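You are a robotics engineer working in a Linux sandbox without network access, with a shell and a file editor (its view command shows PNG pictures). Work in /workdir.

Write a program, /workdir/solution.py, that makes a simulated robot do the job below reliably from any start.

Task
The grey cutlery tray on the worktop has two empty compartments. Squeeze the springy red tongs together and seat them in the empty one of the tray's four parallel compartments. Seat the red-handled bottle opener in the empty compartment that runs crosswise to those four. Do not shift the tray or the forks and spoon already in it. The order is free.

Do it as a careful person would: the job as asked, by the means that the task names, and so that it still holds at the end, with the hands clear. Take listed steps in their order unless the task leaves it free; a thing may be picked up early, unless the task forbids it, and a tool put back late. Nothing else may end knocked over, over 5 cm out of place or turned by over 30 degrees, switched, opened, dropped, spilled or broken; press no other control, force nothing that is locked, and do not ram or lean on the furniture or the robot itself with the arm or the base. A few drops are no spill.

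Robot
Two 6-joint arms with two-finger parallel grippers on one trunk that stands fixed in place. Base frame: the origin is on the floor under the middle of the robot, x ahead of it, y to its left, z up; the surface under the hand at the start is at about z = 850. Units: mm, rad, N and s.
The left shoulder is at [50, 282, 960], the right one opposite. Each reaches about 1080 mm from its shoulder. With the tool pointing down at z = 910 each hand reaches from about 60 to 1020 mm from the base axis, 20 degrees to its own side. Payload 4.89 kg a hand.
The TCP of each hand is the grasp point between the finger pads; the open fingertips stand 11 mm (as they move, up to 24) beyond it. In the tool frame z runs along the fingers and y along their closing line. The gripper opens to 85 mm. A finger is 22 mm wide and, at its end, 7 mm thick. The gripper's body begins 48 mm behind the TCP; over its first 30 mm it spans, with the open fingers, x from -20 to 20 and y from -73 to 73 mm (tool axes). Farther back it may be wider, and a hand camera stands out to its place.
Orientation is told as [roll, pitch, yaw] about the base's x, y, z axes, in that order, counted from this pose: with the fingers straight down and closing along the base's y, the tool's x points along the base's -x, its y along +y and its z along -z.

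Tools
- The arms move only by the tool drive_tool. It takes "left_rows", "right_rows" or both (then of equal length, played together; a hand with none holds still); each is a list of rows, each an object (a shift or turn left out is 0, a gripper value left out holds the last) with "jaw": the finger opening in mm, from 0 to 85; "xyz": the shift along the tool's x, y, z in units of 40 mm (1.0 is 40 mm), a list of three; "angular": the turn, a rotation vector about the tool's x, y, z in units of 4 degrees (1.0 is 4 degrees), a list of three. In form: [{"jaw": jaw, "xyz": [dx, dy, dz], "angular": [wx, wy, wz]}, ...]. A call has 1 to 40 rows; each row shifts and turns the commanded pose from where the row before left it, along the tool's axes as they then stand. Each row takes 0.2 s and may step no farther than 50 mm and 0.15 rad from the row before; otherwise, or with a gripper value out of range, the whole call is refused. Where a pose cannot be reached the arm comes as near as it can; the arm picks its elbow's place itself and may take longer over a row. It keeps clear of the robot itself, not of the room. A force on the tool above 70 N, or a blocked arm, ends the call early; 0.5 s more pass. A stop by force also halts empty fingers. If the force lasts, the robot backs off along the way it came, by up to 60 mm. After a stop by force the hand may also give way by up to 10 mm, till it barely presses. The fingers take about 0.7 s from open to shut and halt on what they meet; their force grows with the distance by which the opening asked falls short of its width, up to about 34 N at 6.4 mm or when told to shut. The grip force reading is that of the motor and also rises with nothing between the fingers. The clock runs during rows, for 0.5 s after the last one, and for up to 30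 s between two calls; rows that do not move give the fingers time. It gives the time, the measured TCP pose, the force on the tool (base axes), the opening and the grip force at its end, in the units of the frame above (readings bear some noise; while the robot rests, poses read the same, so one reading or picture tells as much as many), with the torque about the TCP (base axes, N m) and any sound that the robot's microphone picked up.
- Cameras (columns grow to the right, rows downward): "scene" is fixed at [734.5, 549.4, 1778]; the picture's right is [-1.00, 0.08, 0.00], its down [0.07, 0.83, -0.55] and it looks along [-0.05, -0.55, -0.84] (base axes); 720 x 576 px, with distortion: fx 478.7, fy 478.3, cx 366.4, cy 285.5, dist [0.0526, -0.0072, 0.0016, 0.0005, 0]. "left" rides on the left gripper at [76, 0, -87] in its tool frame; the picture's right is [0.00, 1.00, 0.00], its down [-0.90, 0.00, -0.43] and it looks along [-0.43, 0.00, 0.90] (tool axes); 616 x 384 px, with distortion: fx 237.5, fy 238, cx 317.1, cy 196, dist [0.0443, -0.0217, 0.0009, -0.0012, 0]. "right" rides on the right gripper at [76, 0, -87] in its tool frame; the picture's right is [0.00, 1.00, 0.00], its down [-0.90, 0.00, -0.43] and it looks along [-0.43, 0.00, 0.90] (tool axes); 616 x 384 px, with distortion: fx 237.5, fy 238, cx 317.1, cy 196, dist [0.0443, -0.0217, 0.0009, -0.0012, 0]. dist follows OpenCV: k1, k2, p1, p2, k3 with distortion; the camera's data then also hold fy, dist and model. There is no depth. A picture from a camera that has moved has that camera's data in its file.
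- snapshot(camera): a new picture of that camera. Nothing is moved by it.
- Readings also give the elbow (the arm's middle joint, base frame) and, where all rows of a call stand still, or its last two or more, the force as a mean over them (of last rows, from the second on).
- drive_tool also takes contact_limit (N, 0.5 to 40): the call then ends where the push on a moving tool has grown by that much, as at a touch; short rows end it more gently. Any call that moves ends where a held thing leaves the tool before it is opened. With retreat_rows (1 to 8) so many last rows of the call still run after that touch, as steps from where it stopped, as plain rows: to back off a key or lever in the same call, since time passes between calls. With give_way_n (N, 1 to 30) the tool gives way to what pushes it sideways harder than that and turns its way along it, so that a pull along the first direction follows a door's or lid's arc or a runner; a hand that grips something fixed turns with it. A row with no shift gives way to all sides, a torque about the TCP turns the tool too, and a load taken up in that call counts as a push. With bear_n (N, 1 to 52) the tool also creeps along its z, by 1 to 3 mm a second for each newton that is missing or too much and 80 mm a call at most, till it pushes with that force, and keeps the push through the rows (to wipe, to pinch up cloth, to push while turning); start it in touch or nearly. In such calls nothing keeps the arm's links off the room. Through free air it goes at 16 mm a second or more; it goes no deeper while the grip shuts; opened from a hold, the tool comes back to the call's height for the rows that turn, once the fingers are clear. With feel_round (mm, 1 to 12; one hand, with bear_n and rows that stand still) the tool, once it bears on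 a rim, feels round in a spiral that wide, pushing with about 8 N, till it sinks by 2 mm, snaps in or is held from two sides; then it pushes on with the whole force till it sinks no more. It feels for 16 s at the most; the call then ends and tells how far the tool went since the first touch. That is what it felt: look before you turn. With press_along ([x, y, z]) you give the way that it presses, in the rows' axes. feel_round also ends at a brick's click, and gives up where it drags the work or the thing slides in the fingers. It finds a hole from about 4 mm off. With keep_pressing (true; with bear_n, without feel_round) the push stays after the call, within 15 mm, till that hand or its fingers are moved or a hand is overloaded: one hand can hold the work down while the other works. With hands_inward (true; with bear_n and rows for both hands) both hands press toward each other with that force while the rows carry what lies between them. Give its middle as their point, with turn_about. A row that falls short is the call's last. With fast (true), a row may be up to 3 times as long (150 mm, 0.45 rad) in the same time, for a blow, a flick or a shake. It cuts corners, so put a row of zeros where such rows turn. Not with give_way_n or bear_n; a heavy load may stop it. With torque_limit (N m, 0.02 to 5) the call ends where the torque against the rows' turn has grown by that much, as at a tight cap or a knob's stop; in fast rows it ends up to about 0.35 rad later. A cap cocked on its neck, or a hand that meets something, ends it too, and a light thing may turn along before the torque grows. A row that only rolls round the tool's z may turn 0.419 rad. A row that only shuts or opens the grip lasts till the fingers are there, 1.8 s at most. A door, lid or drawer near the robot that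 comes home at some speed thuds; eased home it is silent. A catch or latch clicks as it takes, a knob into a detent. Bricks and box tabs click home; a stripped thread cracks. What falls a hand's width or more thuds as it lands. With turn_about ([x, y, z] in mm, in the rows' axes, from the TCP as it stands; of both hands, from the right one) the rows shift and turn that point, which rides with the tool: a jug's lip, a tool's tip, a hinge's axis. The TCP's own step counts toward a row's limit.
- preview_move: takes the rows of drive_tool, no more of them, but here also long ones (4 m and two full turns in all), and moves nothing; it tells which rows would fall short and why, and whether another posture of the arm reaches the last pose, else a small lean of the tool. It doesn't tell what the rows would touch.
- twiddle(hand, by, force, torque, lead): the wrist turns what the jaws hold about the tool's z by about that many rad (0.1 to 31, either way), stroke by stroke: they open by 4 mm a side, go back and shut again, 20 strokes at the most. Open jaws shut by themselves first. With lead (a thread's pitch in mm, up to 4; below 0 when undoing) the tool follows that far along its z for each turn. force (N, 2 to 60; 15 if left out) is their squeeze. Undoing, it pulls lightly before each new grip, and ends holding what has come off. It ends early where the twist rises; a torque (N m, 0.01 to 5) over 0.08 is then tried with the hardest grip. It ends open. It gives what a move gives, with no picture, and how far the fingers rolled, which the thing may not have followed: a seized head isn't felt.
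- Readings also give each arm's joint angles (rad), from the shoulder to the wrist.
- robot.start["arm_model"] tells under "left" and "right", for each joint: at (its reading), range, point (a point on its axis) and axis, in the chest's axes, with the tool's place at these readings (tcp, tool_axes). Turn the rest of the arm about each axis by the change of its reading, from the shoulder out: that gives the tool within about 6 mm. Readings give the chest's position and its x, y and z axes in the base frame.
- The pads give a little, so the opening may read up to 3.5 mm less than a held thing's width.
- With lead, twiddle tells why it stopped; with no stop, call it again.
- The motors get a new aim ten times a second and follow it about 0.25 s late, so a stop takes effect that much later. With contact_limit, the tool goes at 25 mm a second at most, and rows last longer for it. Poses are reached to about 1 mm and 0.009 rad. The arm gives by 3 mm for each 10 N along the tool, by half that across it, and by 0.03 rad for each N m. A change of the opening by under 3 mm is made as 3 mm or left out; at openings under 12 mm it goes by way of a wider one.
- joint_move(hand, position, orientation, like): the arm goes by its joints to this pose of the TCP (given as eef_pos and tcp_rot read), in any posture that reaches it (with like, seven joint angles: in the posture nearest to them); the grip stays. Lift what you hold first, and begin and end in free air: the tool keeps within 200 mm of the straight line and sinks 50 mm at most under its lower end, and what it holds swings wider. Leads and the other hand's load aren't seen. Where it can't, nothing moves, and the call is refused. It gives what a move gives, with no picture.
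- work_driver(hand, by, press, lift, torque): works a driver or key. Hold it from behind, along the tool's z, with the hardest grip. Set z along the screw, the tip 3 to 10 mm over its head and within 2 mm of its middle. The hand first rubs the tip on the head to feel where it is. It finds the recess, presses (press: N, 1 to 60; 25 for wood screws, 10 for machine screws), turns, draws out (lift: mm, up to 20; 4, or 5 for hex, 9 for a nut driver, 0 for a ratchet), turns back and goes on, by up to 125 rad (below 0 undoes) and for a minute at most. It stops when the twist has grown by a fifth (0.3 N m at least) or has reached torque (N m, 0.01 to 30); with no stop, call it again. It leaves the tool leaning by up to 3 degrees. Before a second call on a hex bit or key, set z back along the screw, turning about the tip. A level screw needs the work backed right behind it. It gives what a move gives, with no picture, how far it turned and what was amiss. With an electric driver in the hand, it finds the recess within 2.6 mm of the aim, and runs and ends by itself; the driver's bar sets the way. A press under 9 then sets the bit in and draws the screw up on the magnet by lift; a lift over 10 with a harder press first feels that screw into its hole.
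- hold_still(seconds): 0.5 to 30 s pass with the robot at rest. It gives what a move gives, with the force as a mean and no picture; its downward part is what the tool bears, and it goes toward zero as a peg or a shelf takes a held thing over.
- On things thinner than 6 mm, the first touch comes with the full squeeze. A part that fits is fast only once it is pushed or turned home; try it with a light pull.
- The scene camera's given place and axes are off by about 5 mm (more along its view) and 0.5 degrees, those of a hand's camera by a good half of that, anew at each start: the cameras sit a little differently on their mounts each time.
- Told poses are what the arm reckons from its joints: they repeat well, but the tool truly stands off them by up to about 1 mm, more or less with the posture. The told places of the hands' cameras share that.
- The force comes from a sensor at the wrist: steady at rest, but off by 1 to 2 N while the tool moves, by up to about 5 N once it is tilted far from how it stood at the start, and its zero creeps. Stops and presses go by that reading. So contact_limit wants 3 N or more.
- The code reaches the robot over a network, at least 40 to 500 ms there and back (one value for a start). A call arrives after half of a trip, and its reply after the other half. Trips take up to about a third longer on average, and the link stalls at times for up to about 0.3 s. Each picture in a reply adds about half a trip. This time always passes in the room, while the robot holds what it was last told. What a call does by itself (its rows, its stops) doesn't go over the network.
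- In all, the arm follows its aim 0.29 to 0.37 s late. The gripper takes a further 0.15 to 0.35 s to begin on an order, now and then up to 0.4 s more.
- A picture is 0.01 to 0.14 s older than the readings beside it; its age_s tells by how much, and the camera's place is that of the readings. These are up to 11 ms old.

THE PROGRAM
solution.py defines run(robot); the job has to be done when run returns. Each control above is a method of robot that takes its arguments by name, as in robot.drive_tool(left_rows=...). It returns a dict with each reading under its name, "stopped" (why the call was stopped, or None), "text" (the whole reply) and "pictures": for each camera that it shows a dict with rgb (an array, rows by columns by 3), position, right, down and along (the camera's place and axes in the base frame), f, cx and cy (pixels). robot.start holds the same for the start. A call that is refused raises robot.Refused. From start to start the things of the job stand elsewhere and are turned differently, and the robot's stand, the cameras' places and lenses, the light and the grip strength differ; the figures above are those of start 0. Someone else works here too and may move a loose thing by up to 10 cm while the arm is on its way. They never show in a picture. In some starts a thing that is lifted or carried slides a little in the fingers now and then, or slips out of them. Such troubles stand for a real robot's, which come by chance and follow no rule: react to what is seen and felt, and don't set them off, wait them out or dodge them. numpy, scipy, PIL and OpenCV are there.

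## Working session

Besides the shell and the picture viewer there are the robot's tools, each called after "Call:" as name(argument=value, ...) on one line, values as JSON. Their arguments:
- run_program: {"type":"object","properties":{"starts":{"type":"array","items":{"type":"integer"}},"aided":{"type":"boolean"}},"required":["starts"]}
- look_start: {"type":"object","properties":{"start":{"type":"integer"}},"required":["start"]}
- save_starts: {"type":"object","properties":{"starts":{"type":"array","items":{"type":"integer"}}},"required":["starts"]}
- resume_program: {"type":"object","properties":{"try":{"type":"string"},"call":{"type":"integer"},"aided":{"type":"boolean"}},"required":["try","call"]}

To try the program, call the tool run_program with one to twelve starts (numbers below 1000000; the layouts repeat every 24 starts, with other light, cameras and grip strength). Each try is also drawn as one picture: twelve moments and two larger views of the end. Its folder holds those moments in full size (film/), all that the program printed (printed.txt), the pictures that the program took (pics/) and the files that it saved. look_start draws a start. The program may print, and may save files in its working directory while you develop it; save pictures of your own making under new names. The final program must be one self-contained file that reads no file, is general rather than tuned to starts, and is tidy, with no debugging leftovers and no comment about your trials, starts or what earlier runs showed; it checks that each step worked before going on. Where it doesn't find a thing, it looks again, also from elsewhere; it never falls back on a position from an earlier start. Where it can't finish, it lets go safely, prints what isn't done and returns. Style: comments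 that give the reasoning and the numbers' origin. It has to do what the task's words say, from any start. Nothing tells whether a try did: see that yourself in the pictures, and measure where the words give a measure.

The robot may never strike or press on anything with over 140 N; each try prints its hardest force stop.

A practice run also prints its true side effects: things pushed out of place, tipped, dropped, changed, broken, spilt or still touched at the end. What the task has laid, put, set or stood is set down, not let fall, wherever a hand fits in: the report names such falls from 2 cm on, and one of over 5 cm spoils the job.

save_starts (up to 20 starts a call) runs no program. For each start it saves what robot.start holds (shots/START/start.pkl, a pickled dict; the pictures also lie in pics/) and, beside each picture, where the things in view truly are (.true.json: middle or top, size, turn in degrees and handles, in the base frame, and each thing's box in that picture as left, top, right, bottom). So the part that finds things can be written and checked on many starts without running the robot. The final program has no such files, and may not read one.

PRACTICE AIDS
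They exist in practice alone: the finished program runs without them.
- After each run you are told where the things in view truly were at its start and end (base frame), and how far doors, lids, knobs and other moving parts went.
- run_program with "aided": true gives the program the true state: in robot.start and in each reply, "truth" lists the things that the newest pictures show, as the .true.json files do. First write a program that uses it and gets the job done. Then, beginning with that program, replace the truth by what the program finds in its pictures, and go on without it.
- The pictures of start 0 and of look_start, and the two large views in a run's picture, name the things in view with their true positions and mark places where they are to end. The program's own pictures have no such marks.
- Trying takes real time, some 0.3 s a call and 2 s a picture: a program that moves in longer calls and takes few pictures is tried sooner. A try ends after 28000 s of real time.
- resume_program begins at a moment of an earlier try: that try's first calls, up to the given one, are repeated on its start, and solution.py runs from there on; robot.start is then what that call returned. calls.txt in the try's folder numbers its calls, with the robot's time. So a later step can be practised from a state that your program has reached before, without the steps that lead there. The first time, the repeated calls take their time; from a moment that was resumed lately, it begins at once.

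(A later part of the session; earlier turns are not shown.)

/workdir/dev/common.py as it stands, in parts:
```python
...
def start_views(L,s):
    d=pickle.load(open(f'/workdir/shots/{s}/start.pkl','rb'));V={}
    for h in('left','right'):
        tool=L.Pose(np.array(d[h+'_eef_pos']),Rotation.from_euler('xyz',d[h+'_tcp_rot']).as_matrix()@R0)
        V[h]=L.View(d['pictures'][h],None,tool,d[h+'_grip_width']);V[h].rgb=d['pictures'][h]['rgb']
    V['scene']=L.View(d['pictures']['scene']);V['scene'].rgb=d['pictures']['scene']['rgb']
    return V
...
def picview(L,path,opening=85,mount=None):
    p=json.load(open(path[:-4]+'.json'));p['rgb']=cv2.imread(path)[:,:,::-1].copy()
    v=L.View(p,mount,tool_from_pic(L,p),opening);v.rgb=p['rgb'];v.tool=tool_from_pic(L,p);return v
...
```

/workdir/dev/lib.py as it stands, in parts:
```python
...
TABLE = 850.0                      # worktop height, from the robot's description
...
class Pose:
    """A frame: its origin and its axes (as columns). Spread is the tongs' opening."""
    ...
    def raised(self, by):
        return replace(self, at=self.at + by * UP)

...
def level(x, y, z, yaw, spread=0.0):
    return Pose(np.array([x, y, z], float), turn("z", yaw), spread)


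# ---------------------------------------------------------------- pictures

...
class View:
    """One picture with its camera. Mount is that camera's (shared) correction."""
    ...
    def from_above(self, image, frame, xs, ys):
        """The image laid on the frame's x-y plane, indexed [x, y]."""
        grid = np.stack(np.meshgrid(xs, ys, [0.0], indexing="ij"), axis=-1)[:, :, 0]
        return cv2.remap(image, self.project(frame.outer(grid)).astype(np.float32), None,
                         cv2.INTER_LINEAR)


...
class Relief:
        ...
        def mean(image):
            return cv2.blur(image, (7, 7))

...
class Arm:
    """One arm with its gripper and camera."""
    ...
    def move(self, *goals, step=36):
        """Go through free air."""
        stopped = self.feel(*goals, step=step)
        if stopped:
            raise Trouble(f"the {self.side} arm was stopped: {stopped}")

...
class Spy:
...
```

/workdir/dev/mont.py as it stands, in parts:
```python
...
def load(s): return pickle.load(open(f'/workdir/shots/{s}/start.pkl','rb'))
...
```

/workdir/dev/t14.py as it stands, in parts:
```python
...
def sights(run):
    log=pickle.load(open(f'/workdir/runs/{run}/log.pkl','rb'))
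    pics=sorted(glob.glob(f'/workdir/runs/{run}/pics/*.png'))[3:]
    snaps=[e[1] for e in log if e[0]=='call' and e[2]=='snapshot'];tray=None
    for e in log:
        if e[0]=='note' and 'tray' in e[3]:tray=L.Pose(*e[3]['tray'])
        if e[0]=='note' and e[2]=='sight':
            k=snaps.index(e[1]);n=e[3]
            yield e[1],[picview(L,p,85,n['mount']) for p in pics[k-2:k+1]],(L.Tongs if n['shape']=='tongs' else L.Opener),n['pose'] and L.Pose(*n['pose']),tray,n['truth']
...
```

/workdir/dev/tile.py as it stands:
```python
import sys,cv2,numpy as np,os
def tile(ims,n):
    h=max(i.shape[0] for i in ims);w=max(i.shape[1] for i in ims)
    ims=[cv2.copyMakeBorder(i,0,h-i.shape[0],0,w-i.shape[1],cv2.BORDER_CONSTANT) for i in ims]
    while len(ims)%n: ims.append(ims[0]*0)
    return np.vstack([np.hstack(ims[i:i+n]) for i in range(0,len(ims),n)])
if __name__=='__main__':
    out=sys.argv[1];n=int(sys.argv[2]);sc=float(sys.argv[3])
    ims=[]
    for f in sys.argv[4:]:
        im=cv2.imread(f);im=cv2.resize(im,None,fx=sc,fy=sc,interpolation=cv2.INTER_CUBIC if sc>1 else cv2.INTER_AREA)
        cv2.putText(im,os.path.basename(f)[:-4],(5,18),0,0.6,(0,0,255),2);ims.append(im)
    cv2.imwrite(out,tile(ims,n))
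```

View /workdir/runs/020_start40/film.png

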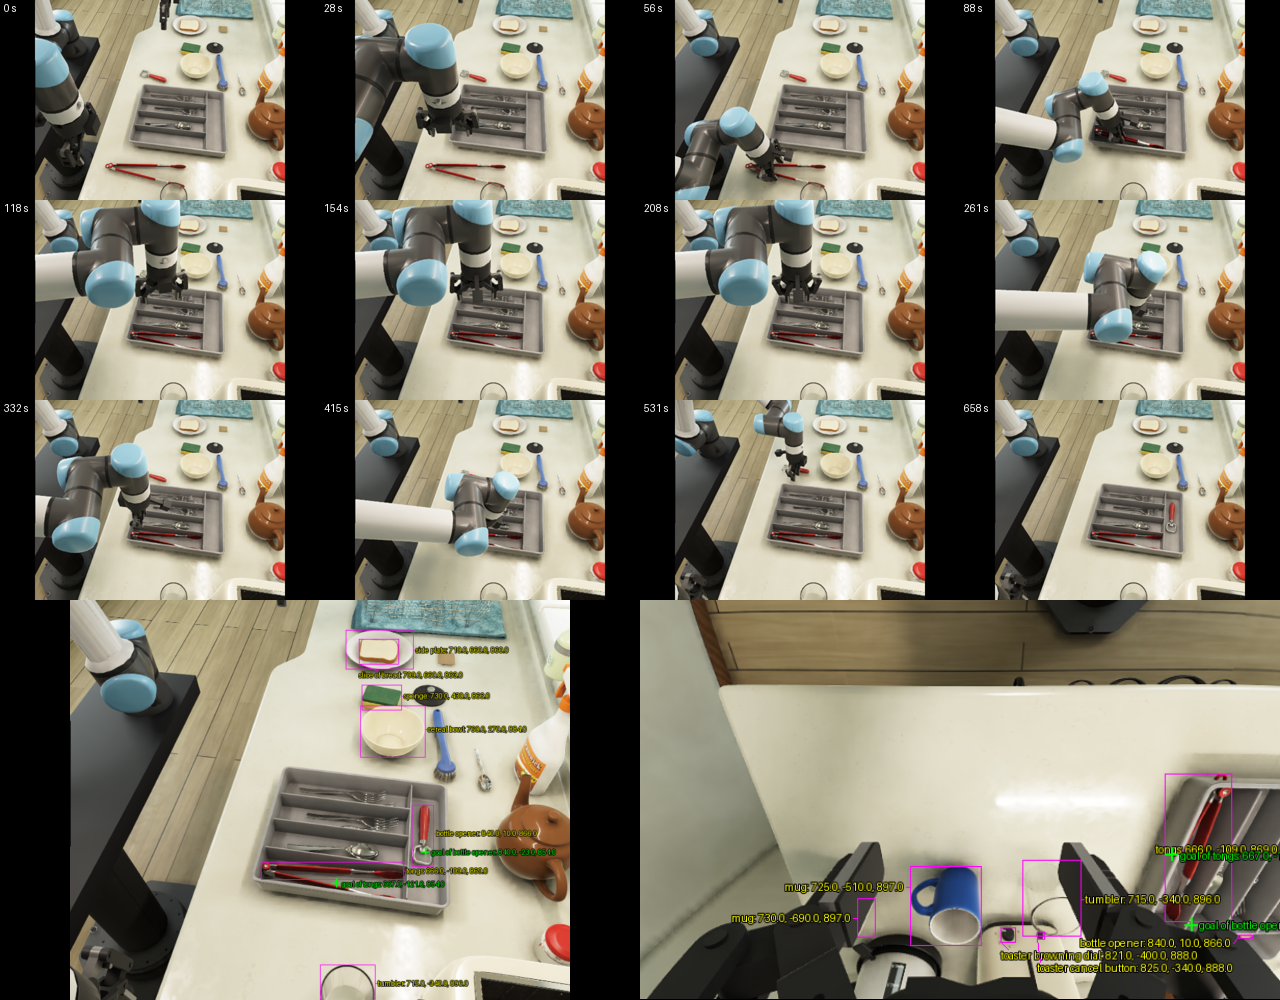

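```bash
cd /workdir; cat > dev/calls2.py <<'E'
import pickle,sys,numpy as np
r,a,b=sys.argv[1],int(sys.argv[2]),int(sys.argv[3])
side=sys.argv[4] if len(sys.argv)>4 else 'right'
for e in pickle.load(open(f'/workdir/runs/{r}/log.pkl','rb')):
    if e[0]=='call' and a<=e[1]<=b:
        d=e[3];T={t['name']:t for t in d.get('truth',[]) or [] if 'centre' in t}
        g=lambda k:d.get(side+'_'+k)
        o=f"{e[1]} {e[2][:5]} "
        if 't' in d:o+=f"t{d['t']} {g('eef_pos')} w{g('grip_width')} g{g('gripper_force')} F{g('contact_force')} M{g('moment')} {(d.get('stopped') or '')[:20]}"
        for k in('tongs','cutlery tray'):
            if k in T:o+=f" {k[:2]}{T[k]['centre']} {T[k]['yaw']} {T[k].get('tilt')}"
        print(o)
E
python dev/calls2.py 020_start40 20 44 | cut -c1-250; grep -h " held " runs/020_*/notes.txt runs/018_*/notes.txt | awk '{print $5}' | sort -n | uniq -c | tr '\n' ';'
```

```text
20 drive t60.3 [580.3, -249.8, 882.9] w12.9 g36.6 F[0.0, 0.0, -0.1] M[-0.01, -0.05, -0.02]  to[615.0, -255.0, 865.0] -12.0 0 cu[710.0, -20.0, 875.0] -90.0 0
21 drive t62.5 [580.7, -249.9, 1020.3] w12.9 g36.7 F[-0.2, -0.2, -1.4] M[0.04, 0.0, -0.03]  to[614.0, -255.0, 991.0] -13.0 26 cu[710.0, -20.0, 875.0] -90.0 0
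22 snaps  to[614.0, -255.0, 991.0] -13.0 26 cu[710.0, -20.0, 875.0] -90.0 0
23 drive t65.6 [619.9, -249.9, 1079.4] w12.9 g36.4 F[-0.2, 0.1, -1.6] M[0.01, -0.02, -0.02]  to[651.0, -263.0, 1050.0] -26.0 26 cu[710.0, -20.0, 875.0] -90.0 0
24 snaps  to[651.0, -263.0, 1050.0] -26.0 26 cu[710.0, -20.0, 875.0] -90.0 0
25 drive t68.9 [683.8, -121.9, 1079.8] w12.9 g36.4 F[-0.4, 0.1, -1.7] M[0.0, -0.05, -0.02]  to[713.0, -128.0, 1046.0] -17.0 29 cu[710.0, -20.0, 875.0] -90.0 0
26 snaps  to[713.0, -128.0, 1046.0] -17.0 29 cu[710.0, -20.0, 875.0] -90.0 0
27 snaps  to[713.0, -128.0, 1046.0] -17.0 29 cu[710.0, -20.0, 875.0] -90.0 0
28 drive t72.0 [645.2, -116.6, 1038.8] w12.9 g36.9 F[0.0, 0.1, -0.9] M[0.02, 0.04, -0.01]  to[674.0, -123.0, 1005.0] -17.0 29 cu[710.0, -20.0, 875.0] -90.0 0
29 snaps  to[674.0, -123.0, 1005.0] -17.0 29 cu[710.0, -20.0, 875.0] -90.0 0
30 drive t81.5 [646.5, -116.1, 941.6] w12.9 g36.4 F[-2.4, 0.3, 2.1] M[-0.09, -0.32, -0.05]  to[677.0, -123.0, 914.0] -16.0 20 cu[710.0, -20.0, 875.0] -90.0 0
31 drive t87.7 [646.5, -116.4, 884.9] w12.9 g36.5 F[-0.9, -0.3, 5.2] M[-0.04, -0.14, -0.01]  to[676.0, -123.0, 869.0] -16.0 0 cu[710.0, -20.0, 875.0] -90.0 0
32 drive t90.6 [647.2, -120.7, 886.3] w12.9 g36.2 F[-0.5, -0.3, -0.8] M[0.0, -0.03, -0.06]  to[677.0, -123.0, 870.0] -8.0 1 cu[710.0, -20.0, 875.0] -90.0 0
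33 drive t92.6 [646.9, -120.8, 885.3] w12.9 g36.3 F[0.4, -0.1, 0.4] M[0.06, -0.23, 0.03] stopped in row 6 (ri to[677.0, -123.0, 869.0] -8.0 0 cu[710.0, -20.0, 875.0] -90.0 0
34 drive t94.7 [646.7, -121.2, 885.8] w34.6 g0.1 F[-0.5, -2.2, 2.3] M[-0.12, -0.01, -0.02]  to[677.0, -111.0, 870.0] -1.0 1 cu[710.0, -20.0, 875.0] -90.0 0
35 drive t99.5 [622.0, -120.6, 938.4] w35.7 g0.0 F[0.3, 0.0, -0.7] M[0.02, 0.0, -0.01]  to[665.0, -110.0, 870.0] -2.0 0 cu[701.0, -20.0, 875.0] -91.0 0
36 drive t101.6 [622.0, -121.1, 1079.6] w35.7 g0.1 F[-0.1, 0.0, -0.4] M[-0.01, -0.06, -0.04]  to[665.0, -110.0, 870.0] -2.0 0 cu[701.0, -20.0, 875.0] -91.0 0
37 drive t104.3 [622.1, -121.1, 1079.6] w85.0 g0.0 F[0.1, 0.0, -0.5] M[0.0, -0.04, -0.03]  to[665.0, -110.0, 870.0] -2.0 0 cu[701.0, -20.0, 875.0] -91.0 0
38 drive t108.7 [649.6, -122.1, 1119.6] w85.0 g0.0 F[-0.5, -0.2, 0.0] M[0.03, -0.08, -0.01]  to[665.0, -110.0, 870.0] -2.0 0 cu[701.0, -20.0, 875.0] -91.0 0
39 snaps  to[665.0, -110.0, 870.0] -2.0 0 cu[701.0, -20.0, 875.0] -91.0 0
40 drive t113.2 [649.5, -122.1, 1119.6] w85.0 g0.1 F[-0.1, 0.1, -0.4] M[0.0, -0.02, -0.01]  to[665.0, -110.0, 870.0] -2.0 0 cu[701.0, -20.0, 875.0] -91.0 0
41 snaps  to[665.0, -110.0, 870.0] -2.0 0 cu[701.0, -20.0, 875.0] -91.0 0
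42 drive t117.7 [649.6, -122.1, 1119.5] w85.0 g0.0 F[0.0, 0.1, -0.1] M[0.01, 0.01, -0.01]  to[665.0, -110.0, 870.0] -2.0 0 cu[701.0, -20.0, 875.0] -91.0 0
43 snaps  to[665.0, -110.0, 870.0] -2.0 0 cu[701.0, -20.0, 875.0] -91.0 0
44 drive t125.7 [649.6, -122.1, 1119.6] w42.7 g0.1 F[-0.1, 0.1, 0.0] M[0.0, -0.01, -0.01]  to[665.0, -110.0, 870.0] -2.0 0 cu[701.0, -20.0, 875.0] -91.0 0
      2 -7.00;      1 -5.50;      1 -5.00;      7 -1.50;     29 -1.00;     19 -0.50;      1 0.00;      1 [474.4;      1 [488.7;      1 [523.6;      1 [541.0;      1 [551.6;      1 [682.2;      6 the;      1 1.50;      2 3.00;      2 4.00;      1 8.50;      2 9.50;      1 12.50;      1 14.50;      1 19.50;      1 20.00;      2 20.50;      2 21.00;      1 25.00;      1 25.50;      2 27.00;      2 27.50;      1 28.00;      3 28.50;      1 29.00;      1 29.50;      1 31.50;      1 32.00;
```

```bash
cd /workdir/dev; cat > r2.py <<'E'

def run(robot):
    robot = Spy(robot)
    a = Arm(robot, "right")
    def show(tag):
        d = robot.hold_still(seconds=1.0)
        T = {t["name"]: t for t in robot.snapshot(camera="scene").get("truth", []) if "centre" in t}
        print(tag, d["right_eef_pos"], d["right_grip_width"], d["right_gripper_force"], d["right_mean force"], d["right_moment"], [(T[k]["centre"], T[k]["yaw"]) for k in ("tongs", "cutlery tray") if k in T])
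    show("start")
    base = a.aim
    for dz in (1, 2, 3, 4, 6):
        a.move(base.raised(dz), step=1); show(f"up {dz}")
    top = a.aim
    for dx in (3, 6, 10, 15, 25):
        a.move(replace(top, at=top.at - (dx, 0, 0)), step=3); show(f"back {dx}")
E
cat lib.py r2.py > ../solution.py
```

```text
(no output)
```

Call:
resume_program(try="020_start40", call=34, aided=true)

```text
start 40: the program ran to its end; ended at 139 s after 32 calls; force stops 0; side effects: none; picture: runs/021_start40/film.png
truly, at the start (base frame, mm): tongs middle [615.0, -236.0, 865.0], turned 0.0 degrees; cutlery tray top [677.0, -122.0, 854.0], turned -90.0 degrees; bottle opener middle [562.0, 213.0, 862.0], turned 161.0 degrees; cutlery tray top [848.0, -20.0, 854.0], turned -90.0 degrees; cereal bowl middle [760.0, 270.0, 884.0], turned -90.0 degrees; sponge middle [730.0, 430.0, 866.0]; fork middle [665.0, 96.0, 865.0], turned 0.0 degrees; tumbler middle [715.0, -340.0, 896.0], turned -90.0 degrees; fork middle [687.0, 68.0, 865.0], turned 0.0 degrees; dish brush middle [885.0, 290.0, 870.0], turned -87.0 degrees; fork middle [695.0, 28.0, 865.0], turned 0.0 degrees; fork middle [659.0, 0.0, 865.0], turned 0.0 degrees; mug middle [725.0, -510.0, 897.0], turned -110.0 degrees; cutlery tray middle [710.0, -20.0, 875.0], turned -90.0 degrees; spoon middle [665.0, -53.0, 863.0], turned 2.0 degrees; sink plug middle [860.0, 480.0, 863.0], turned -90.0 degrees
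truly, at the end (base frame, mm): tongs middle [674.0, -109.0, 873.0], turned -1.0 degrees; cutlery tray top [676.0, -121.0, 854.0], turned -90.0 degrees; bottle opener middle [562.0, 213.0, 862.0], turned 161.0 degrees; cutlery tray top [847.0, -20.0, 854.0], turned -90.0 degrees; spoon middle [664.0, -53.0, 863.0], turned 2.0 degrees; cutlery tray middle [709.0, -19.0, 875.0], turned -90.0 degrees; fork middle [658.0, 1.0, 865.0], turned 0.0 degrees; fork middle [695.0, 29.0, 865.0], turned 0.0 degrees; fork middle [687.0, 69.0, 865.0], turned 0.0 degrees; fork middle [665.0, 97.0, 865.0], turned 0.0 degrees; tumbler middle [715.0, -340.0, 896.0], turned -90.0 degrees; sponge middle [730.0, 430.0, 866.0]; slice of bread middle [709.0, 660.0, 863.0]; side plate middle [710.0, 660.0, 860.0], turned -90.0 degrees; toaster lever middle [931.0, -370.0, 976.0], slid to -0.0 (shut 0.0, open 76.0); cereal bowl middle [760.0, 270.0, 884.0], turned -90.0 degrees
truly, parts that move: toaster browning dial turns from 0 (shut) to 250 (open) degrees: 100 at the start, 100 to 100 on the way, 100 at the end; toaster lever slides from 0 (shut) to 76 (open) mm: -0 at the start, -0 to -0 on the way, -0 at the end; top right drawer slides from 0 (shut) to 400 (open) mm: 0 at the start, 0 to 0 on the way, 0 at the end
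start [646.7, -121.2, 885.9] 34.6 0.0 [-0.41, -1.92, 2.38] [-0.16, -0.01, -0.04] [([677.0, -111.0, 870.0], -1.0), ([710.0, -20.0, 875.0], -90.0)]
up 1 [646.7, -121.3, 886.0] 35.3 0.1 [0.15, -0.25, 0.0] [-0.21, 0.02, -0.05] [([677.0, -111.0, 870.0], -1.0), ([710.0, -20.0, 875.0], -90.0)]
up 2 [646.3, -120.6, 886.8] 36.0 1.2 [-0.4, -1.82, -1.58] [0.0, 0.02, -0.05] [([677.0, -110.0, 870.0], -1.0), ([710.0, -19.0, 875.0], -90.0)]
up 3 [646.5, -120.7, 887.7] 36.4 1.9 [0.23, -0.04, -1.43] [0.01, 0.01, -0.04] [([677.0, -109.0, 871.0], -1.0), ([710.0, -19.0, 875.0], -90.0)]
up 4 [646.7, -120.7, 888.4] 36.4 1.7 [0.11, 0.1, -1.46] [0.01, -0.03, -0.03] [([677.0, -109.0, 872.0], -1.0), ([710.0, -19.0, 875.0], -90.0)]
up 6 [646.9, -120.8, 891.0] 36.4 2.2 [0.13, 0.05, -1.52] [0.02, -0.01, -0.03] [([677.0, -109.0, 874.0], -1.0), ([710.0, -19.0, 875.0], -90.0)]
back 3 [644.3, -121.2, 890.8] 36.4 2.7 [1.07, -0.07, -1.57] [0.05, -0.06, -0.02] [([675.0, -110.0, 874.0], -1.0), ([710.0, -19.0, 875.0], -90.0)]
back 6 [640.9, -121.1, 890.6] 36.4 2.2 [0.7, 0.22, -0.82] [-0.01, 0.04, -0.04] [([675.0, -110.0, 874.0], -1.0), ([710.0, -19.0, 875.0], -90.0)]
back 10 [636.8, -120.8, 890.5] 35.7 0.5 [0.45, 0.36, -0.43] [-0.01, 0.05, -0.03] [([674.0, -109.0, 873.0], -1.0), ([709.0, -19.0, 875.0], -90.0)]
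back 15 [631.8, -120.6, 890.6] 35.7 0.1 [0.67, -0.06, 0.0] [0.02, 0.07, -0.01] [([674.0, -109.0, 873.0], -1.0), ([709.0, -19.0, 875.0], -90.0)]
back 25 [622.0, -121.0, 890.2] 35.7 0.0 [0.53, -0.02, -0.24] [0.01, 0.07, 0.0] [([674.0, -109.0, 873.0], -1.0), ([709.0, -19.0, 875.0], -90.0)]
```

```bash
cd /workdir; for f in runs/020_*/notes.txt runs/018_*/notes.txt; do grep -B3 -A3 "stop None" $f | grep -v TROUBLE | cut -c1-150 | sed "s|^|$(basename $(dirname $f) | cut -c1-3,10-) |"; done; echo; grep -h -A1 "stop 3" runs/020_*/notes.txt runs/018_*/notes.txt | grep -v '^--' | sed 's/stopped in row.*forc[e ]*//' | paste - - | cut -c1-160
```

```text
02028 20 t56 confirm [1.3 -0.5] 0.04
02028 21 t59 jaw 0 12.80 29.50 [0.4 0.5 3.4]
02028 23 t62 held 0.25 8.50 0.99 T[553.0, -401.0, 996.0] -62.0 10
02028 24 t64 stop None [551.6 -371.3 1044.9] stopped in row 6 (right hand): the held  [0.6 1.1 -0.5]
02028 32 t78 sight ton [450.0 -311.5 865.0][0.0 0.0 -45.3] 0.99 T[549.0, -392.0, 865.0] -45.0 0
02028 32 t78 plan right 98.00 [92.7 0.0 17.3][180.0 -17.2 0.0] 54 room 81.95 [102.0 93.0 869.0][0.0 0.0 -90.0]s-0.033
02032 19 t56 confirm [1.5 -0.6] -0.00
02032 20 t59 jaw 0 12.90 37.80 [-0.8 1.2 -0.4]
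02032 22 t61 held 0.75 -1.50 0.99 T[509.0, -397.0, 1003.0] -100.0 0
02032 23 t64 stop None [682.2 -361.9 1022.7] stopped in row 7 (right hand): the held  [-1.0 1.1 -0.1]
02032 31 t78 sight ton [575.1 -263.2 865.0][0.0 0.0 -83.8] 0.99 T[604.0, -388.0, 865.0] -84.0 0
02032 37 t91 sight ton [575.8 -263.2 865.0][0.0 0.0 -83.9] 0.98 T[604.0, -388.0, 865.0] -84.0 0
02036 66 t169 confirm [-2.1 0.2] 0.24
02036 68 t176 confirm [-2.4 -0.0] 0.12
02036 69 t178 jaw 0 20.30 32.80 [-0.9 -1.1 0.4]
02036 71 t184 stop None [541.0 232.1 1020.2] stopped in row 18 (left hand): the held  [-0.500 -0.500 0.200]
02036 79 t199 sight bot [517.3 220.1 861.5][0.0 0.0 -123.6] 1.00 T[516.0, 222.0, 861.0] -124.0 18
02036 79 t199 plan left -10.00 [-10.0 0.0 16.4][180.0 0.0 0.0] 37 room 75.72 [0.0 138.0 865.5][0.0 0.0 180.0]
02036 82 t213 confirm [-1.9 -0.4] -0.24
02036 84 t220 confirm [-2.5 -0.0] 0.02
02036 85 t222 jaw 0 20.30 32.80 [-0.8 -1.0 0.6]
02036 86 t224 stop None [523.6 230.3 1019.9] stopped in row 6 (left hand): the held t [-0.6 -0.9 -0.7]
02036 94 t238 sight bot [631.7 187.8 861.5][0.0 0.0 -75.4] 0.96 T[632.0, 189.0, 862.0] -74.0 0
02036 100 t250 sight bot [632.0 188.1 861.5][0.0 0.0 -74.9] 1.00 T[632.0, 189.0, 862.0] -74.0 0
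02037 78 t225 confirm [-1.9 -0.6] -0.21
02037 80 t232 confirm [-2.2 -0.5] -0.11
02037 81 t235 jaw 0 20.80 42.70 [0.100 -0.100 0.200]
02037 83 t243 stop None [488.7 286.8 1020.6] stopped in row 23 (left hand): the held  [0.3 -0.4 0.6]
02037 91 t259 sight bot [450.2 290.9 861.5][0.0 0.0 165.1] 1.00 T[451.0, 291.0, 862.0] 165.0 0
02037 91 t259 plan left -10.00 [-10.0 0.0 16.4][180.0 0.0 0.0] 37 room 64.23 [0.0 138.0 865.5][0.0 0.0 180.0]
0185 106 t274 confirm [-1.6 0.0] -0.13
0185 108 t281 confirm [-2.6 -0.2] 0.17
0185 109 t284 jaw 0 20.80 44.90 [0.300 0.100 0.500]
0185 111 t289 stop None [474.4 409.1 1020.5] stopped in row 14 (left hand): the held  [0.3 0.0 0.6]
0185 119 t302 sight bot [470.7 385.7 861.5][0.0 0.0 -74.7] 0.99 T[471.0, 383.0, 862.0] -74.0 0
0185 119 t302 plan left -10.00 [-10.0 0.0 16.4][180.0 0.0 0.0] 37 room 167.79 [0.0 138.0 865.5][0.0 0.0 180.0]

33 t84 stop 3 [582.6 105.2 888.6] [-0.2 1.6 1.6]	34 t86 jaw 36 35.60 0.10 [-0.1 2.4 2.1]
52 t136 stop 3 [741.9 -46.7 889.6] [1.6 1.5 -0.4]	53 t138 jaw 36 36.00 0.00 [1.3 1.3 -0.2]
52 t130 stop 3 [696.0 -139.0 887.1] [0.4 0.2 0.6]	53 t131 jaw 36 35.50 0.00 [-0.1 -2.0 -1.1]
55 t137 stop 3 [759.7 37.9 887.7] [-0.7 -0.5 -0.5]	56 t139 jaw 36 35.70 0.10 [-0.7 -0.4 -0.2]
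32 t84 stop 3 [662.8 -72.9 885.4] [-0.9 -0.9 -1.0]	33 t85 jaw 36 36.00 0.00 [-0.9 -0.8 -0.7]
39 t96 stop 3 [731.2 -75.9 889.5] [1.1 0.2 -0.4]	40 t98 jaw 36 35.70 0.10 [1.3 0.1 -1.0]
51 t146 stop 3 [580.4 -193.5 888.7] [0.9 1.1 0.4]	52 t148 jaw 36 36.50 0.00 [0.3 0.8 0.0]
32 t80 stop 3 [693.3 -71.6 888.5] [-0.8 1.1 -2.2]	33 t82 jaw 36 36.40 0.50 [-1.2 -0.4 -2.0]
32 t78 stop 3 [711.3 -120.6 888.0] [-0.3 1.1 -0.7]	33 t80 jaw 36 35.50 0.00 [-0.3 0.7 -0.2]
33 t93 stop 3 [646.9 -120.8 885.3] [0.400 -0.100 0.400]	34 t95 jaw 36 34.60 0.10 [-0.5 -2.2 2.3]
62 t153 stop 3 [697.5 -71.8 891.7] [0.5 -0.4 0.7]	63 t155 jaw 36 36.80 2.10 [0.5 -0.7 -0.2]
32 t91 stop 3 [709.7 -170.0 887.5] [-0.500 -0.300 -0.200]	33 t93 jaw 36 35.70 0.00 [-0.1 -0.3 0.9]
32 t83 stop 3 [793.3 67.9 889.2] [-0.100 0.200 0.100]	33 t85 jaw 36 35.60 0.10 [0.1 -0.5 1.0]
33 t86 stop 3 [615.9 67.1 886.2] [0.500 -0.500 0.500]	34 t88 jaw 36 35.80 0.10 [0.1 -0.3 -0.6]
51 t134 stop 3 [761.3 -171.2 887.9] [-0.7 -1.1 -1.0]	52 t136 jaw 36 35.70 0.10 [-0.6 -2.0 0.3]
32 t77 stop 3 [659.6 -122.2 887.5] [0.9 -0.5 -0.4]	33 t79 jaw 36 35.70 0.00 [0.500 -0.400 -0.100]
79 t203 stop 3 [573.8 62.3 889.3] [-0.4 -0.5 -1.0]	80 t205 jaw 36 35.60 0.10 [-0.7 -0.2 -0.1]
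32 t89 stop 3 [711.1 -172.0 887.3] [0.6 0.3 1.5]	33 t91 jaw 36 36.00 0.10 [0.5 0.3 0.6]
```

```bash
cd /workdir/dev; cat common.py | head -30; cat > t16.py <<'E'
import sys,pickle,json,glob
from lib import *
ims=[]
for s in [0,1,5,9,10,13,14,20]:
    st=pickle.load(open(f'/workdir/shots/{s}/start.pkl','rb'))
    p=st['pictures']['scene']; v=View(p)
    xs=np.arange(200,1200,4.);ys=np.arange(-900,900,4.)
    im=v.from_above(p['rgb'],level(0,0,850,0),xs,ys).copy()
    for x in range(300,1200,100):
        cv2.line(im,(0,(x-200)//4),(20,(x-200)//4),(255,0,0),1);cv2.putText(im,str(x),(22,(x-200)//4+4),0,0.35,(255,255,0),1)
    cv2.line(im,(0,50),(450,50),(0,255,255),1)
    cv2.putText(im,str(s),(420,20),0,0.6,(255,0,255),2)
    ims.append(im)
cv2.imwrite('m0.png',np.vstack([np.hstack(ims[i:i+2]) for i in range(0,8,2)])[...,::-1])
E
python t16.py
```

```text
import pickle,json,numpy as np,cv2,time
from scipy.spatial.transform import Rotation
from t4 import truth
from tile import tile
np.set_printoptions(precision=2,suppress=True,linewidth=200)
R0=np.diag([-1.,1,-1])
def start_views(L,s):
    d=pickle.load(open(f'/workdir/shots/{s}/start.pkl','rb'));V={}
    for h in('left','right'):
        tool=L.Pose(np.array(d[h+'_eef_pos']),Rotation.from_euler('xyz',d[h+'_tcp_rot']).as_matrix()@R0)
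        V[h]=L.View(d['pictures'][h],None,tool,d[h+'_grip_width']);V[h].rgb=d['pictures'][h]['rgb']
    V['scene']=L.View(d['pictures']['scene']);V['scene'].rgb=d['pictures']['scene']['rgb']
    return V
def tool_from_pic(L,p):
    A=np.array([p['right'],p['down'],p['along']]);M=np.array([[0,1,0],[-.9027,0,-.4304],[-.4304,0,.9027]])
    R=A.T@M;return L.Pose(np.array(p['position'])-R@[76,0,-87.3],R)
def picview(L,path,opening=85,mount=None):
    p=json.load(open(path[:-4]+'.json'));p['rgb']=cv2.imread(path)[:,:,::-1].copy()
    v=L.View(p,mount,tool_from_pic(L,p),opening);v.rgb=p['rgb'];v.tool=tool_from_pic(L,p);return v
STARTS=list(range(26))+[48,49]
def true_pose(L,t):
    p=L.level(*t['centre'],np.radians(t['yaw']))
    return p.moved((-126.5,-16.5,0)) if t['name']=='tongs' else p
def draw(L,v,shape,pose,sc=2):
    im=cv2.resize(v.rgb[:,:,::-1],None,fx=sc,fy=sc,interpolation=cv2.INTER_CUBIC)
    cs,_=cv2.findContours(cv2.resize((v.clear<.5).astype(np.uint8),None,fx=sc,fy=sc),cv2.RETR_LIST,cv2.CHAIN_APPROX_SIMPLE);cv2.drawContours(im,cs,-1,(255,200,0),1)
    if pose is not None:
      for p in shape.parts(pose.spread):
        q=(v.project(pose.outer(p))+.5)*sc-.5;cv2.polylines(im,[cv2.convexHull((np.clip(q,-5e3,5e3)*16).astype(np.int32))],True,(0,255,0),1,cv2.LINE_AA,4)
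    return im
```

View /workdir/dev/m0.png

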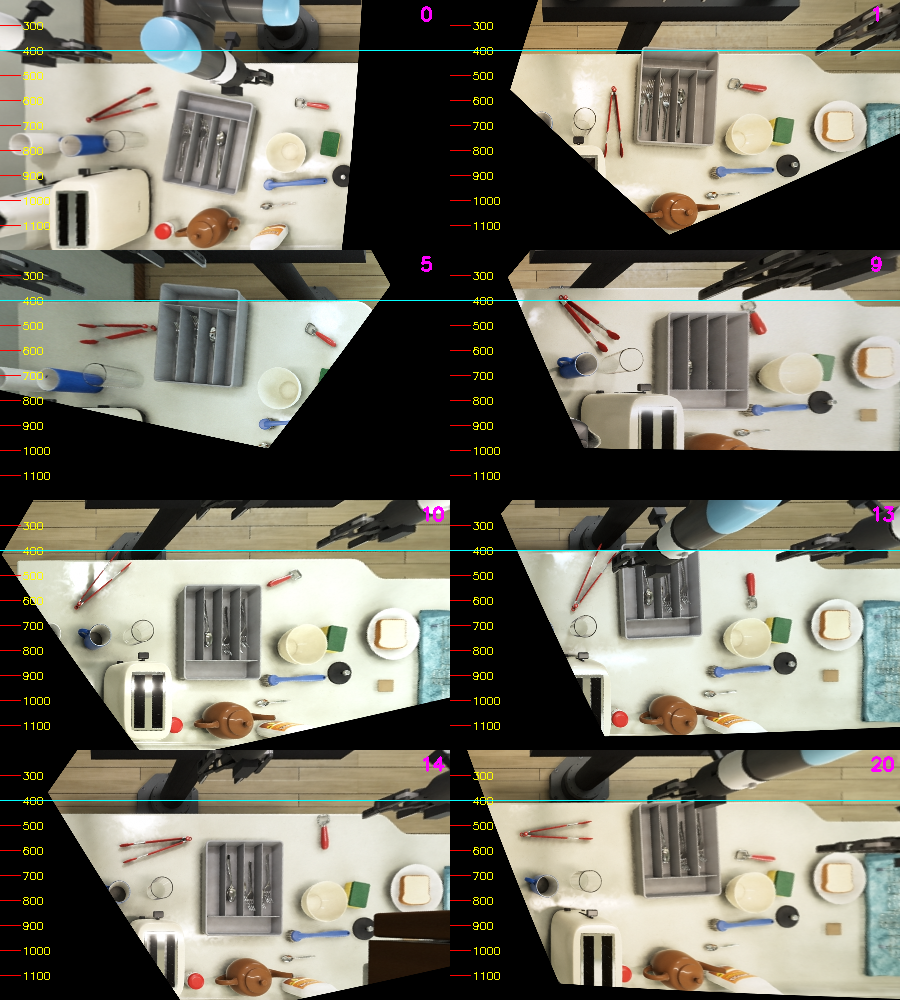

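```bash
cd /workdir/dev; ls ../runs/020_start27/pics | head -12; cat > t17.py <<'E'
import sys,glob,re
import lib as L
from lib import *
from common import picview
def front_edge(views, tray):
    xs, ys = tray.at[0] + np.arange(-400.0, -130, 2), np.arange(-500.0, 501, 4)
    steps = []
    for view in views:
        light, clear = (view.from_above(image, level(0, 0, TABLE, 0), xs, ys)
                        for image in (np.log(view.luma + 10), view.clear))
        rise = (light[8:] - light[:-8]) * (np.minimum(clear[8:], clear[:-8]) > 0.99)
        steps.append(np.clip(rise / 0.2, 0, 1))
    sc=np.sort(steps,axis=0)[1].mean(axis=1)
    k=sc.argmax()
    return xs[4 + k], sc[k], sc[np.abs(np.arange(len(sc))-k)>12].max()
for r in sorted(glob.glob('../runs/020_*')+glob.glob('../runs/018_*')):
    LOG=pickle.load(open(r+'/log.pkl','rb'))
    sv=[e for e in LOG if e[0]=='note' and e[2]=='survey']
    T=sv[-1][3]['truth']
    b=T.get('cereal bowl',{}).get('centre',[0])[0]-360
    for e in sv:
        tray=Pose(*e[3]['tray'])
        snaps=[c[1] for c in LOG if c[0]=='call' and c[2]=='snapshot']
        pics=sorted(p for p in glob.glob(r+'/pics/*.png') if not p.split('/')[-1].startswith('000'))
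        i=snaps.index(e[1])
        V=[picview(L,p) for p in pics[i-2:i+1]]
        print(r[8:],b,round(tray.at[0]),np.round(front_edge(V,tray),2))
E
python t17.py
```

```text
000_left.json
000_left.png
000_right.json
000_right.png
000_scene.json
000_scene.png
005_right.json
005_right.png
008_right.json
008_right.png
010_right.json
010_right.png
018_start0 450.0 774 [463.71   0.26   0.23]
018_start0 450.0 774 [462.04   0.33   0.15]
018_start1 400.0 612 [405.53   0.3    0.3 ]
018_start1 400.0 611 [404.63   0.48   0.28]
018_start10 450.0 761 [454.99   0.29   0.28]
018_start10 450.0 761 [466.68   0.43   0.25]
018_start2 350.0 660 [361.57   0.27   0.26]
018_start2 350.0 659 [363.43   0.35   0.25]
018_start5 400.0 564 [411.86   0.52   0.22]
018_start5 400.0 565 [406.77   0.63   0.15]
018_start6 400.0 710 [416.15   0.29   0.27]
018_start6 400.0 710 [411.69   0.34   0.24]
020_start27 400.0 597 [400.94   0.41   0.18]
020_start27 400.0 596 [406.45   0.44   0.17]
020_start28 450.0 642 [454.19   0.49   0.15]
020_start28 450.0 642 [450.34   0.61   0.14]
020_start31 400.0 699 [414.83   0.3    0.26]
020_start31 400.0 699 [418.94   0.37   0.24]
020_start32 450.0 775 [456.99   0.29   0.21]
020_start32 450.0 775 [463.33   0.33   0.2 ]
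020_start33 350.0 659 [365.09   0.27   0.27]
020_start33 350.0 660 [357.61   0.3    0.23]
020_start36 400.0 631 [418.66   0.39   0.09]
020_start36 400.0 631 [412.81   0.61   0.09]
020_start37 400.0 578 [410.17   0.36   0.2 ]
020_start37 400.0 579 [412.65   0.46   0.13]
020_start38 450.0 760 [601.61   0.34   0.31]
020_start38 450.0 759 [455.48   0.29   0.24]
020_start39 400.0 710 [417.66   0.27   0.25]
020_start39 400.0 710 [407.81   0.31   0.26]
020_start40 400.0 710 [411.96   0.29   0.27]
020_start40 400.0 701 [409.28   0.26   0.22]
020_start41 450.0 760 [458.36   0.28   0.28]
020_start41 450.0 761 [458.55   0.29   0.25]
020_start42 400.0 710 [557.77   0.29   0.29]
020_start42 400.0 709 [415.5    0.35   0.25]
```

```bash
cd /workdir/dev; python - <<'E'
s=open('t17.py').read()
a=s.index('def front_edge');b=s.index('for r in sorted')
s=s[:a]+'''def front_edge(views, tray):
    beside = np.r_[-450:-230:5, 230:450:5].astype(float)
    xs, worktop = np.arange(-450.0, 1, 5), level(*tray.at[:2], TABLE, 0)
    votes = 0
    for view in views:
        luma, clear = (view.from_above(image, worktop, xs, beside) for image in (view.luma, view.clear))
        votes += np.where(luma > 0.8 * np.percentile(luma, 85), 1, -1) * (clear > 0.99)
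    c=np.cumsum(votes.sum(axis=1))
    k=c.argmin()
    return tray.at[0] + xs[k], c[k], c[-1]-c[k]
'''+s[b:]
open('t17.py','w').write(s)
E
python t17.py | paste - -
```

```text
018_start0 450.0 774 [ 458.71 -979.   4480.  ]	018_start0 450.0 774 [  459.04 -1472.    6713.  ]
018_start1 400.0 612 [  406.53 -1771.    3329.  ]	018_start1 400.0 611 [  405.63 -2364.    4424.  ]
018_start10 450.0 761 [  450.99 -1016.    5059.  ]	018_start10 450.0 761 [  460.68 -2399.    5701.  ]
018_start2 350.0 660 [  354.57 -1132.    4345.  ]	018_start2 350.0 659 [  359.43 -1539.    6251.  ]
018_start5 400.0 564 [  373.86 -1954.    2650.  ]	018_start5 400.0 565 [  399.77 -2620.    3333.  ]
018_start6 400.0 710 [ 410.15 -965.   4369.  ]	018_start6 400.0 710 [  404.69 -1394.    6402.  ]
020_start27 400.0 597 [  401.94 -2371.    3636.  ]	020_start27 400.0 596 [  406.45 -1600.    3927.  ]
020_start28 450.0 642 [ 282.19 -332.   4047.  ]	020_start28 450.0 642 [  452.34 -1413.    3968.  ]
020_start31 400.0 699 [ 408.83 -747.   4714.  ]	020_start31 400.0 699 [  413.94 -1045.    5611.  ]
020_start32 450.0 775 [ 444.99 -743.   4366.  ]	020_start32 450.0 775 [ 455.33 -509.   5910.  ]
020_start33 350.0 659 [  354.09 -1479.    5040.  ]	020_start33 350.0 660 [  354.61 -1293.    5745.  ]
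020_start36 400.0 631 [ 410.66 -683.   3895.  ]	020_start36 400.0 631 [  400.81 -1242.    4999.  ]
020_start37 400.0 578 [  403.17 -1526.    2474.  ]	020_start37 400.0 579 [  408.65 -3176.    3663.  ]
020_start38 450.0 760 [  454.61 -1458.    4406.  ]	020_start38 450.0 759 [ 454.48 -347.   5412.  ]
020_start39 400.0 710 [  409.66 -1089.    3935.  ]	020_start39 400.0 710 [ 399.81 -612.   6154.  ]
020_start40 400.0 710 [ 404.96 -362.   4810.  ]	020_start40 400.0 701 [ 321.28  -43.   6052.  ]
020_start41 450.0 760 [  465.36 -1224.    4452.  ]	020_start41 450.0 761 [ 310.55    0.   5640.  ]
020_start42 400.0 710 [ 409.77 -802.   3944.  ]	020_start42 400.0 709 [  409.5 -1065.   5961. ]
```

```bash
cd /workdir/dev; python - <<'E'
s=open('t17.py').read()
s=s.replace("(view.luma, view.clear))","(view.rgb.min(axis=2).astype(np.float32), view.clear))").replace("0.8 * np.perc","0.75 * np.perc")
open('t17.py','w').write(s)
E
python t17.py | paste - -
```

```text
018_start0 450.0 774 [ 458.71 -931.   4810.  ]	018_start0 450.0 774 [  459.04 -1560.    6749.  ]
018_start1 400.0 612 [  406.53 -2893.    3333.  ]	018_start1 400.0 611 [  405.63 -2686.    4424.  ]
018_start10 450.0 761 [ 450.99 -906.   5133.  ]	018_start10 450.0 761 [  460.68 -2411.    5995.  ]
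018_start2 350.0 660 [  354.57 -1052.    4435.  ]	018_start2 350.0 659 [  359.43 -1543.    6343.  ]
018_start5 400.0 564 [  403.86 -2628.    2494.  ]	018_start5 400.0 565 [  399.77 -2578.    3397.  ]
018_start6 400.0 710 [ 410.15 -961.   4481.  ]	018_start6 400.0 710 [  404.69 -1428.    6496.  ]
020_start27 400.0 597 [  401.94 -2429.    3672.  ]	020_start27 400.0 596 [  406.45 -1598.    3963.  ]
020_start28 450.0 642 [  457.19 -1255.    3628.  ]	020_start28 450.0 642 [  452.34 -1903.    3966.  ]
020_start31 400.0 699 [ 408.83 -835.   4772.  ]	020_start31 400.0 699 [  413.94 -1261.    5681.  ]
020_start32 450.0 775 [ 444.99 -723.   4416.  ]	020_start32 450.0 775 [ 455.33 -845.   6002.  ]
020_start33 350.0 659 [  354.09 -1259.    5046.  ]	020_start33 350.0 660 [  354.61 -1297.    5811.  ]
020_start36 400.0 631 [  410.66 -1575.    3895.  ]	020_start36 400.0 631 [  400.81 -1598.    5027.  ]
020_start37 400.0 578 [  403.17 -1668.    2406.  ]	020_start37 400.0 579 [  408.65 -3232.    3663.  ]
020_start38 450.0 760 [  454.61 -1418.    4412.  ]	020_start38 450.0 759 [ 454.48 -851.   5518.  ]
020_start39 400.0 710 [  409.66 -1135.    4011.  ]	020_start39 400.0 710 [ 399.81 -666.   6214.  ]
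020_start40 400.0 710 [ 404.96 -366.   4790.  ]	020_start40 400.0 701 [ 321.28  -43.   6016.  ]
020_start41 450.0 760 [  465.36 -1344.    4420.  ]	020_start41 450.0 761 [ 455.55 -177.   5637.  ]
020_start42 400.0 710 [ 409.77 -894.   4098.  ]	020_start42 400.0 709 [  409.5 -1173.   6081. ]
```

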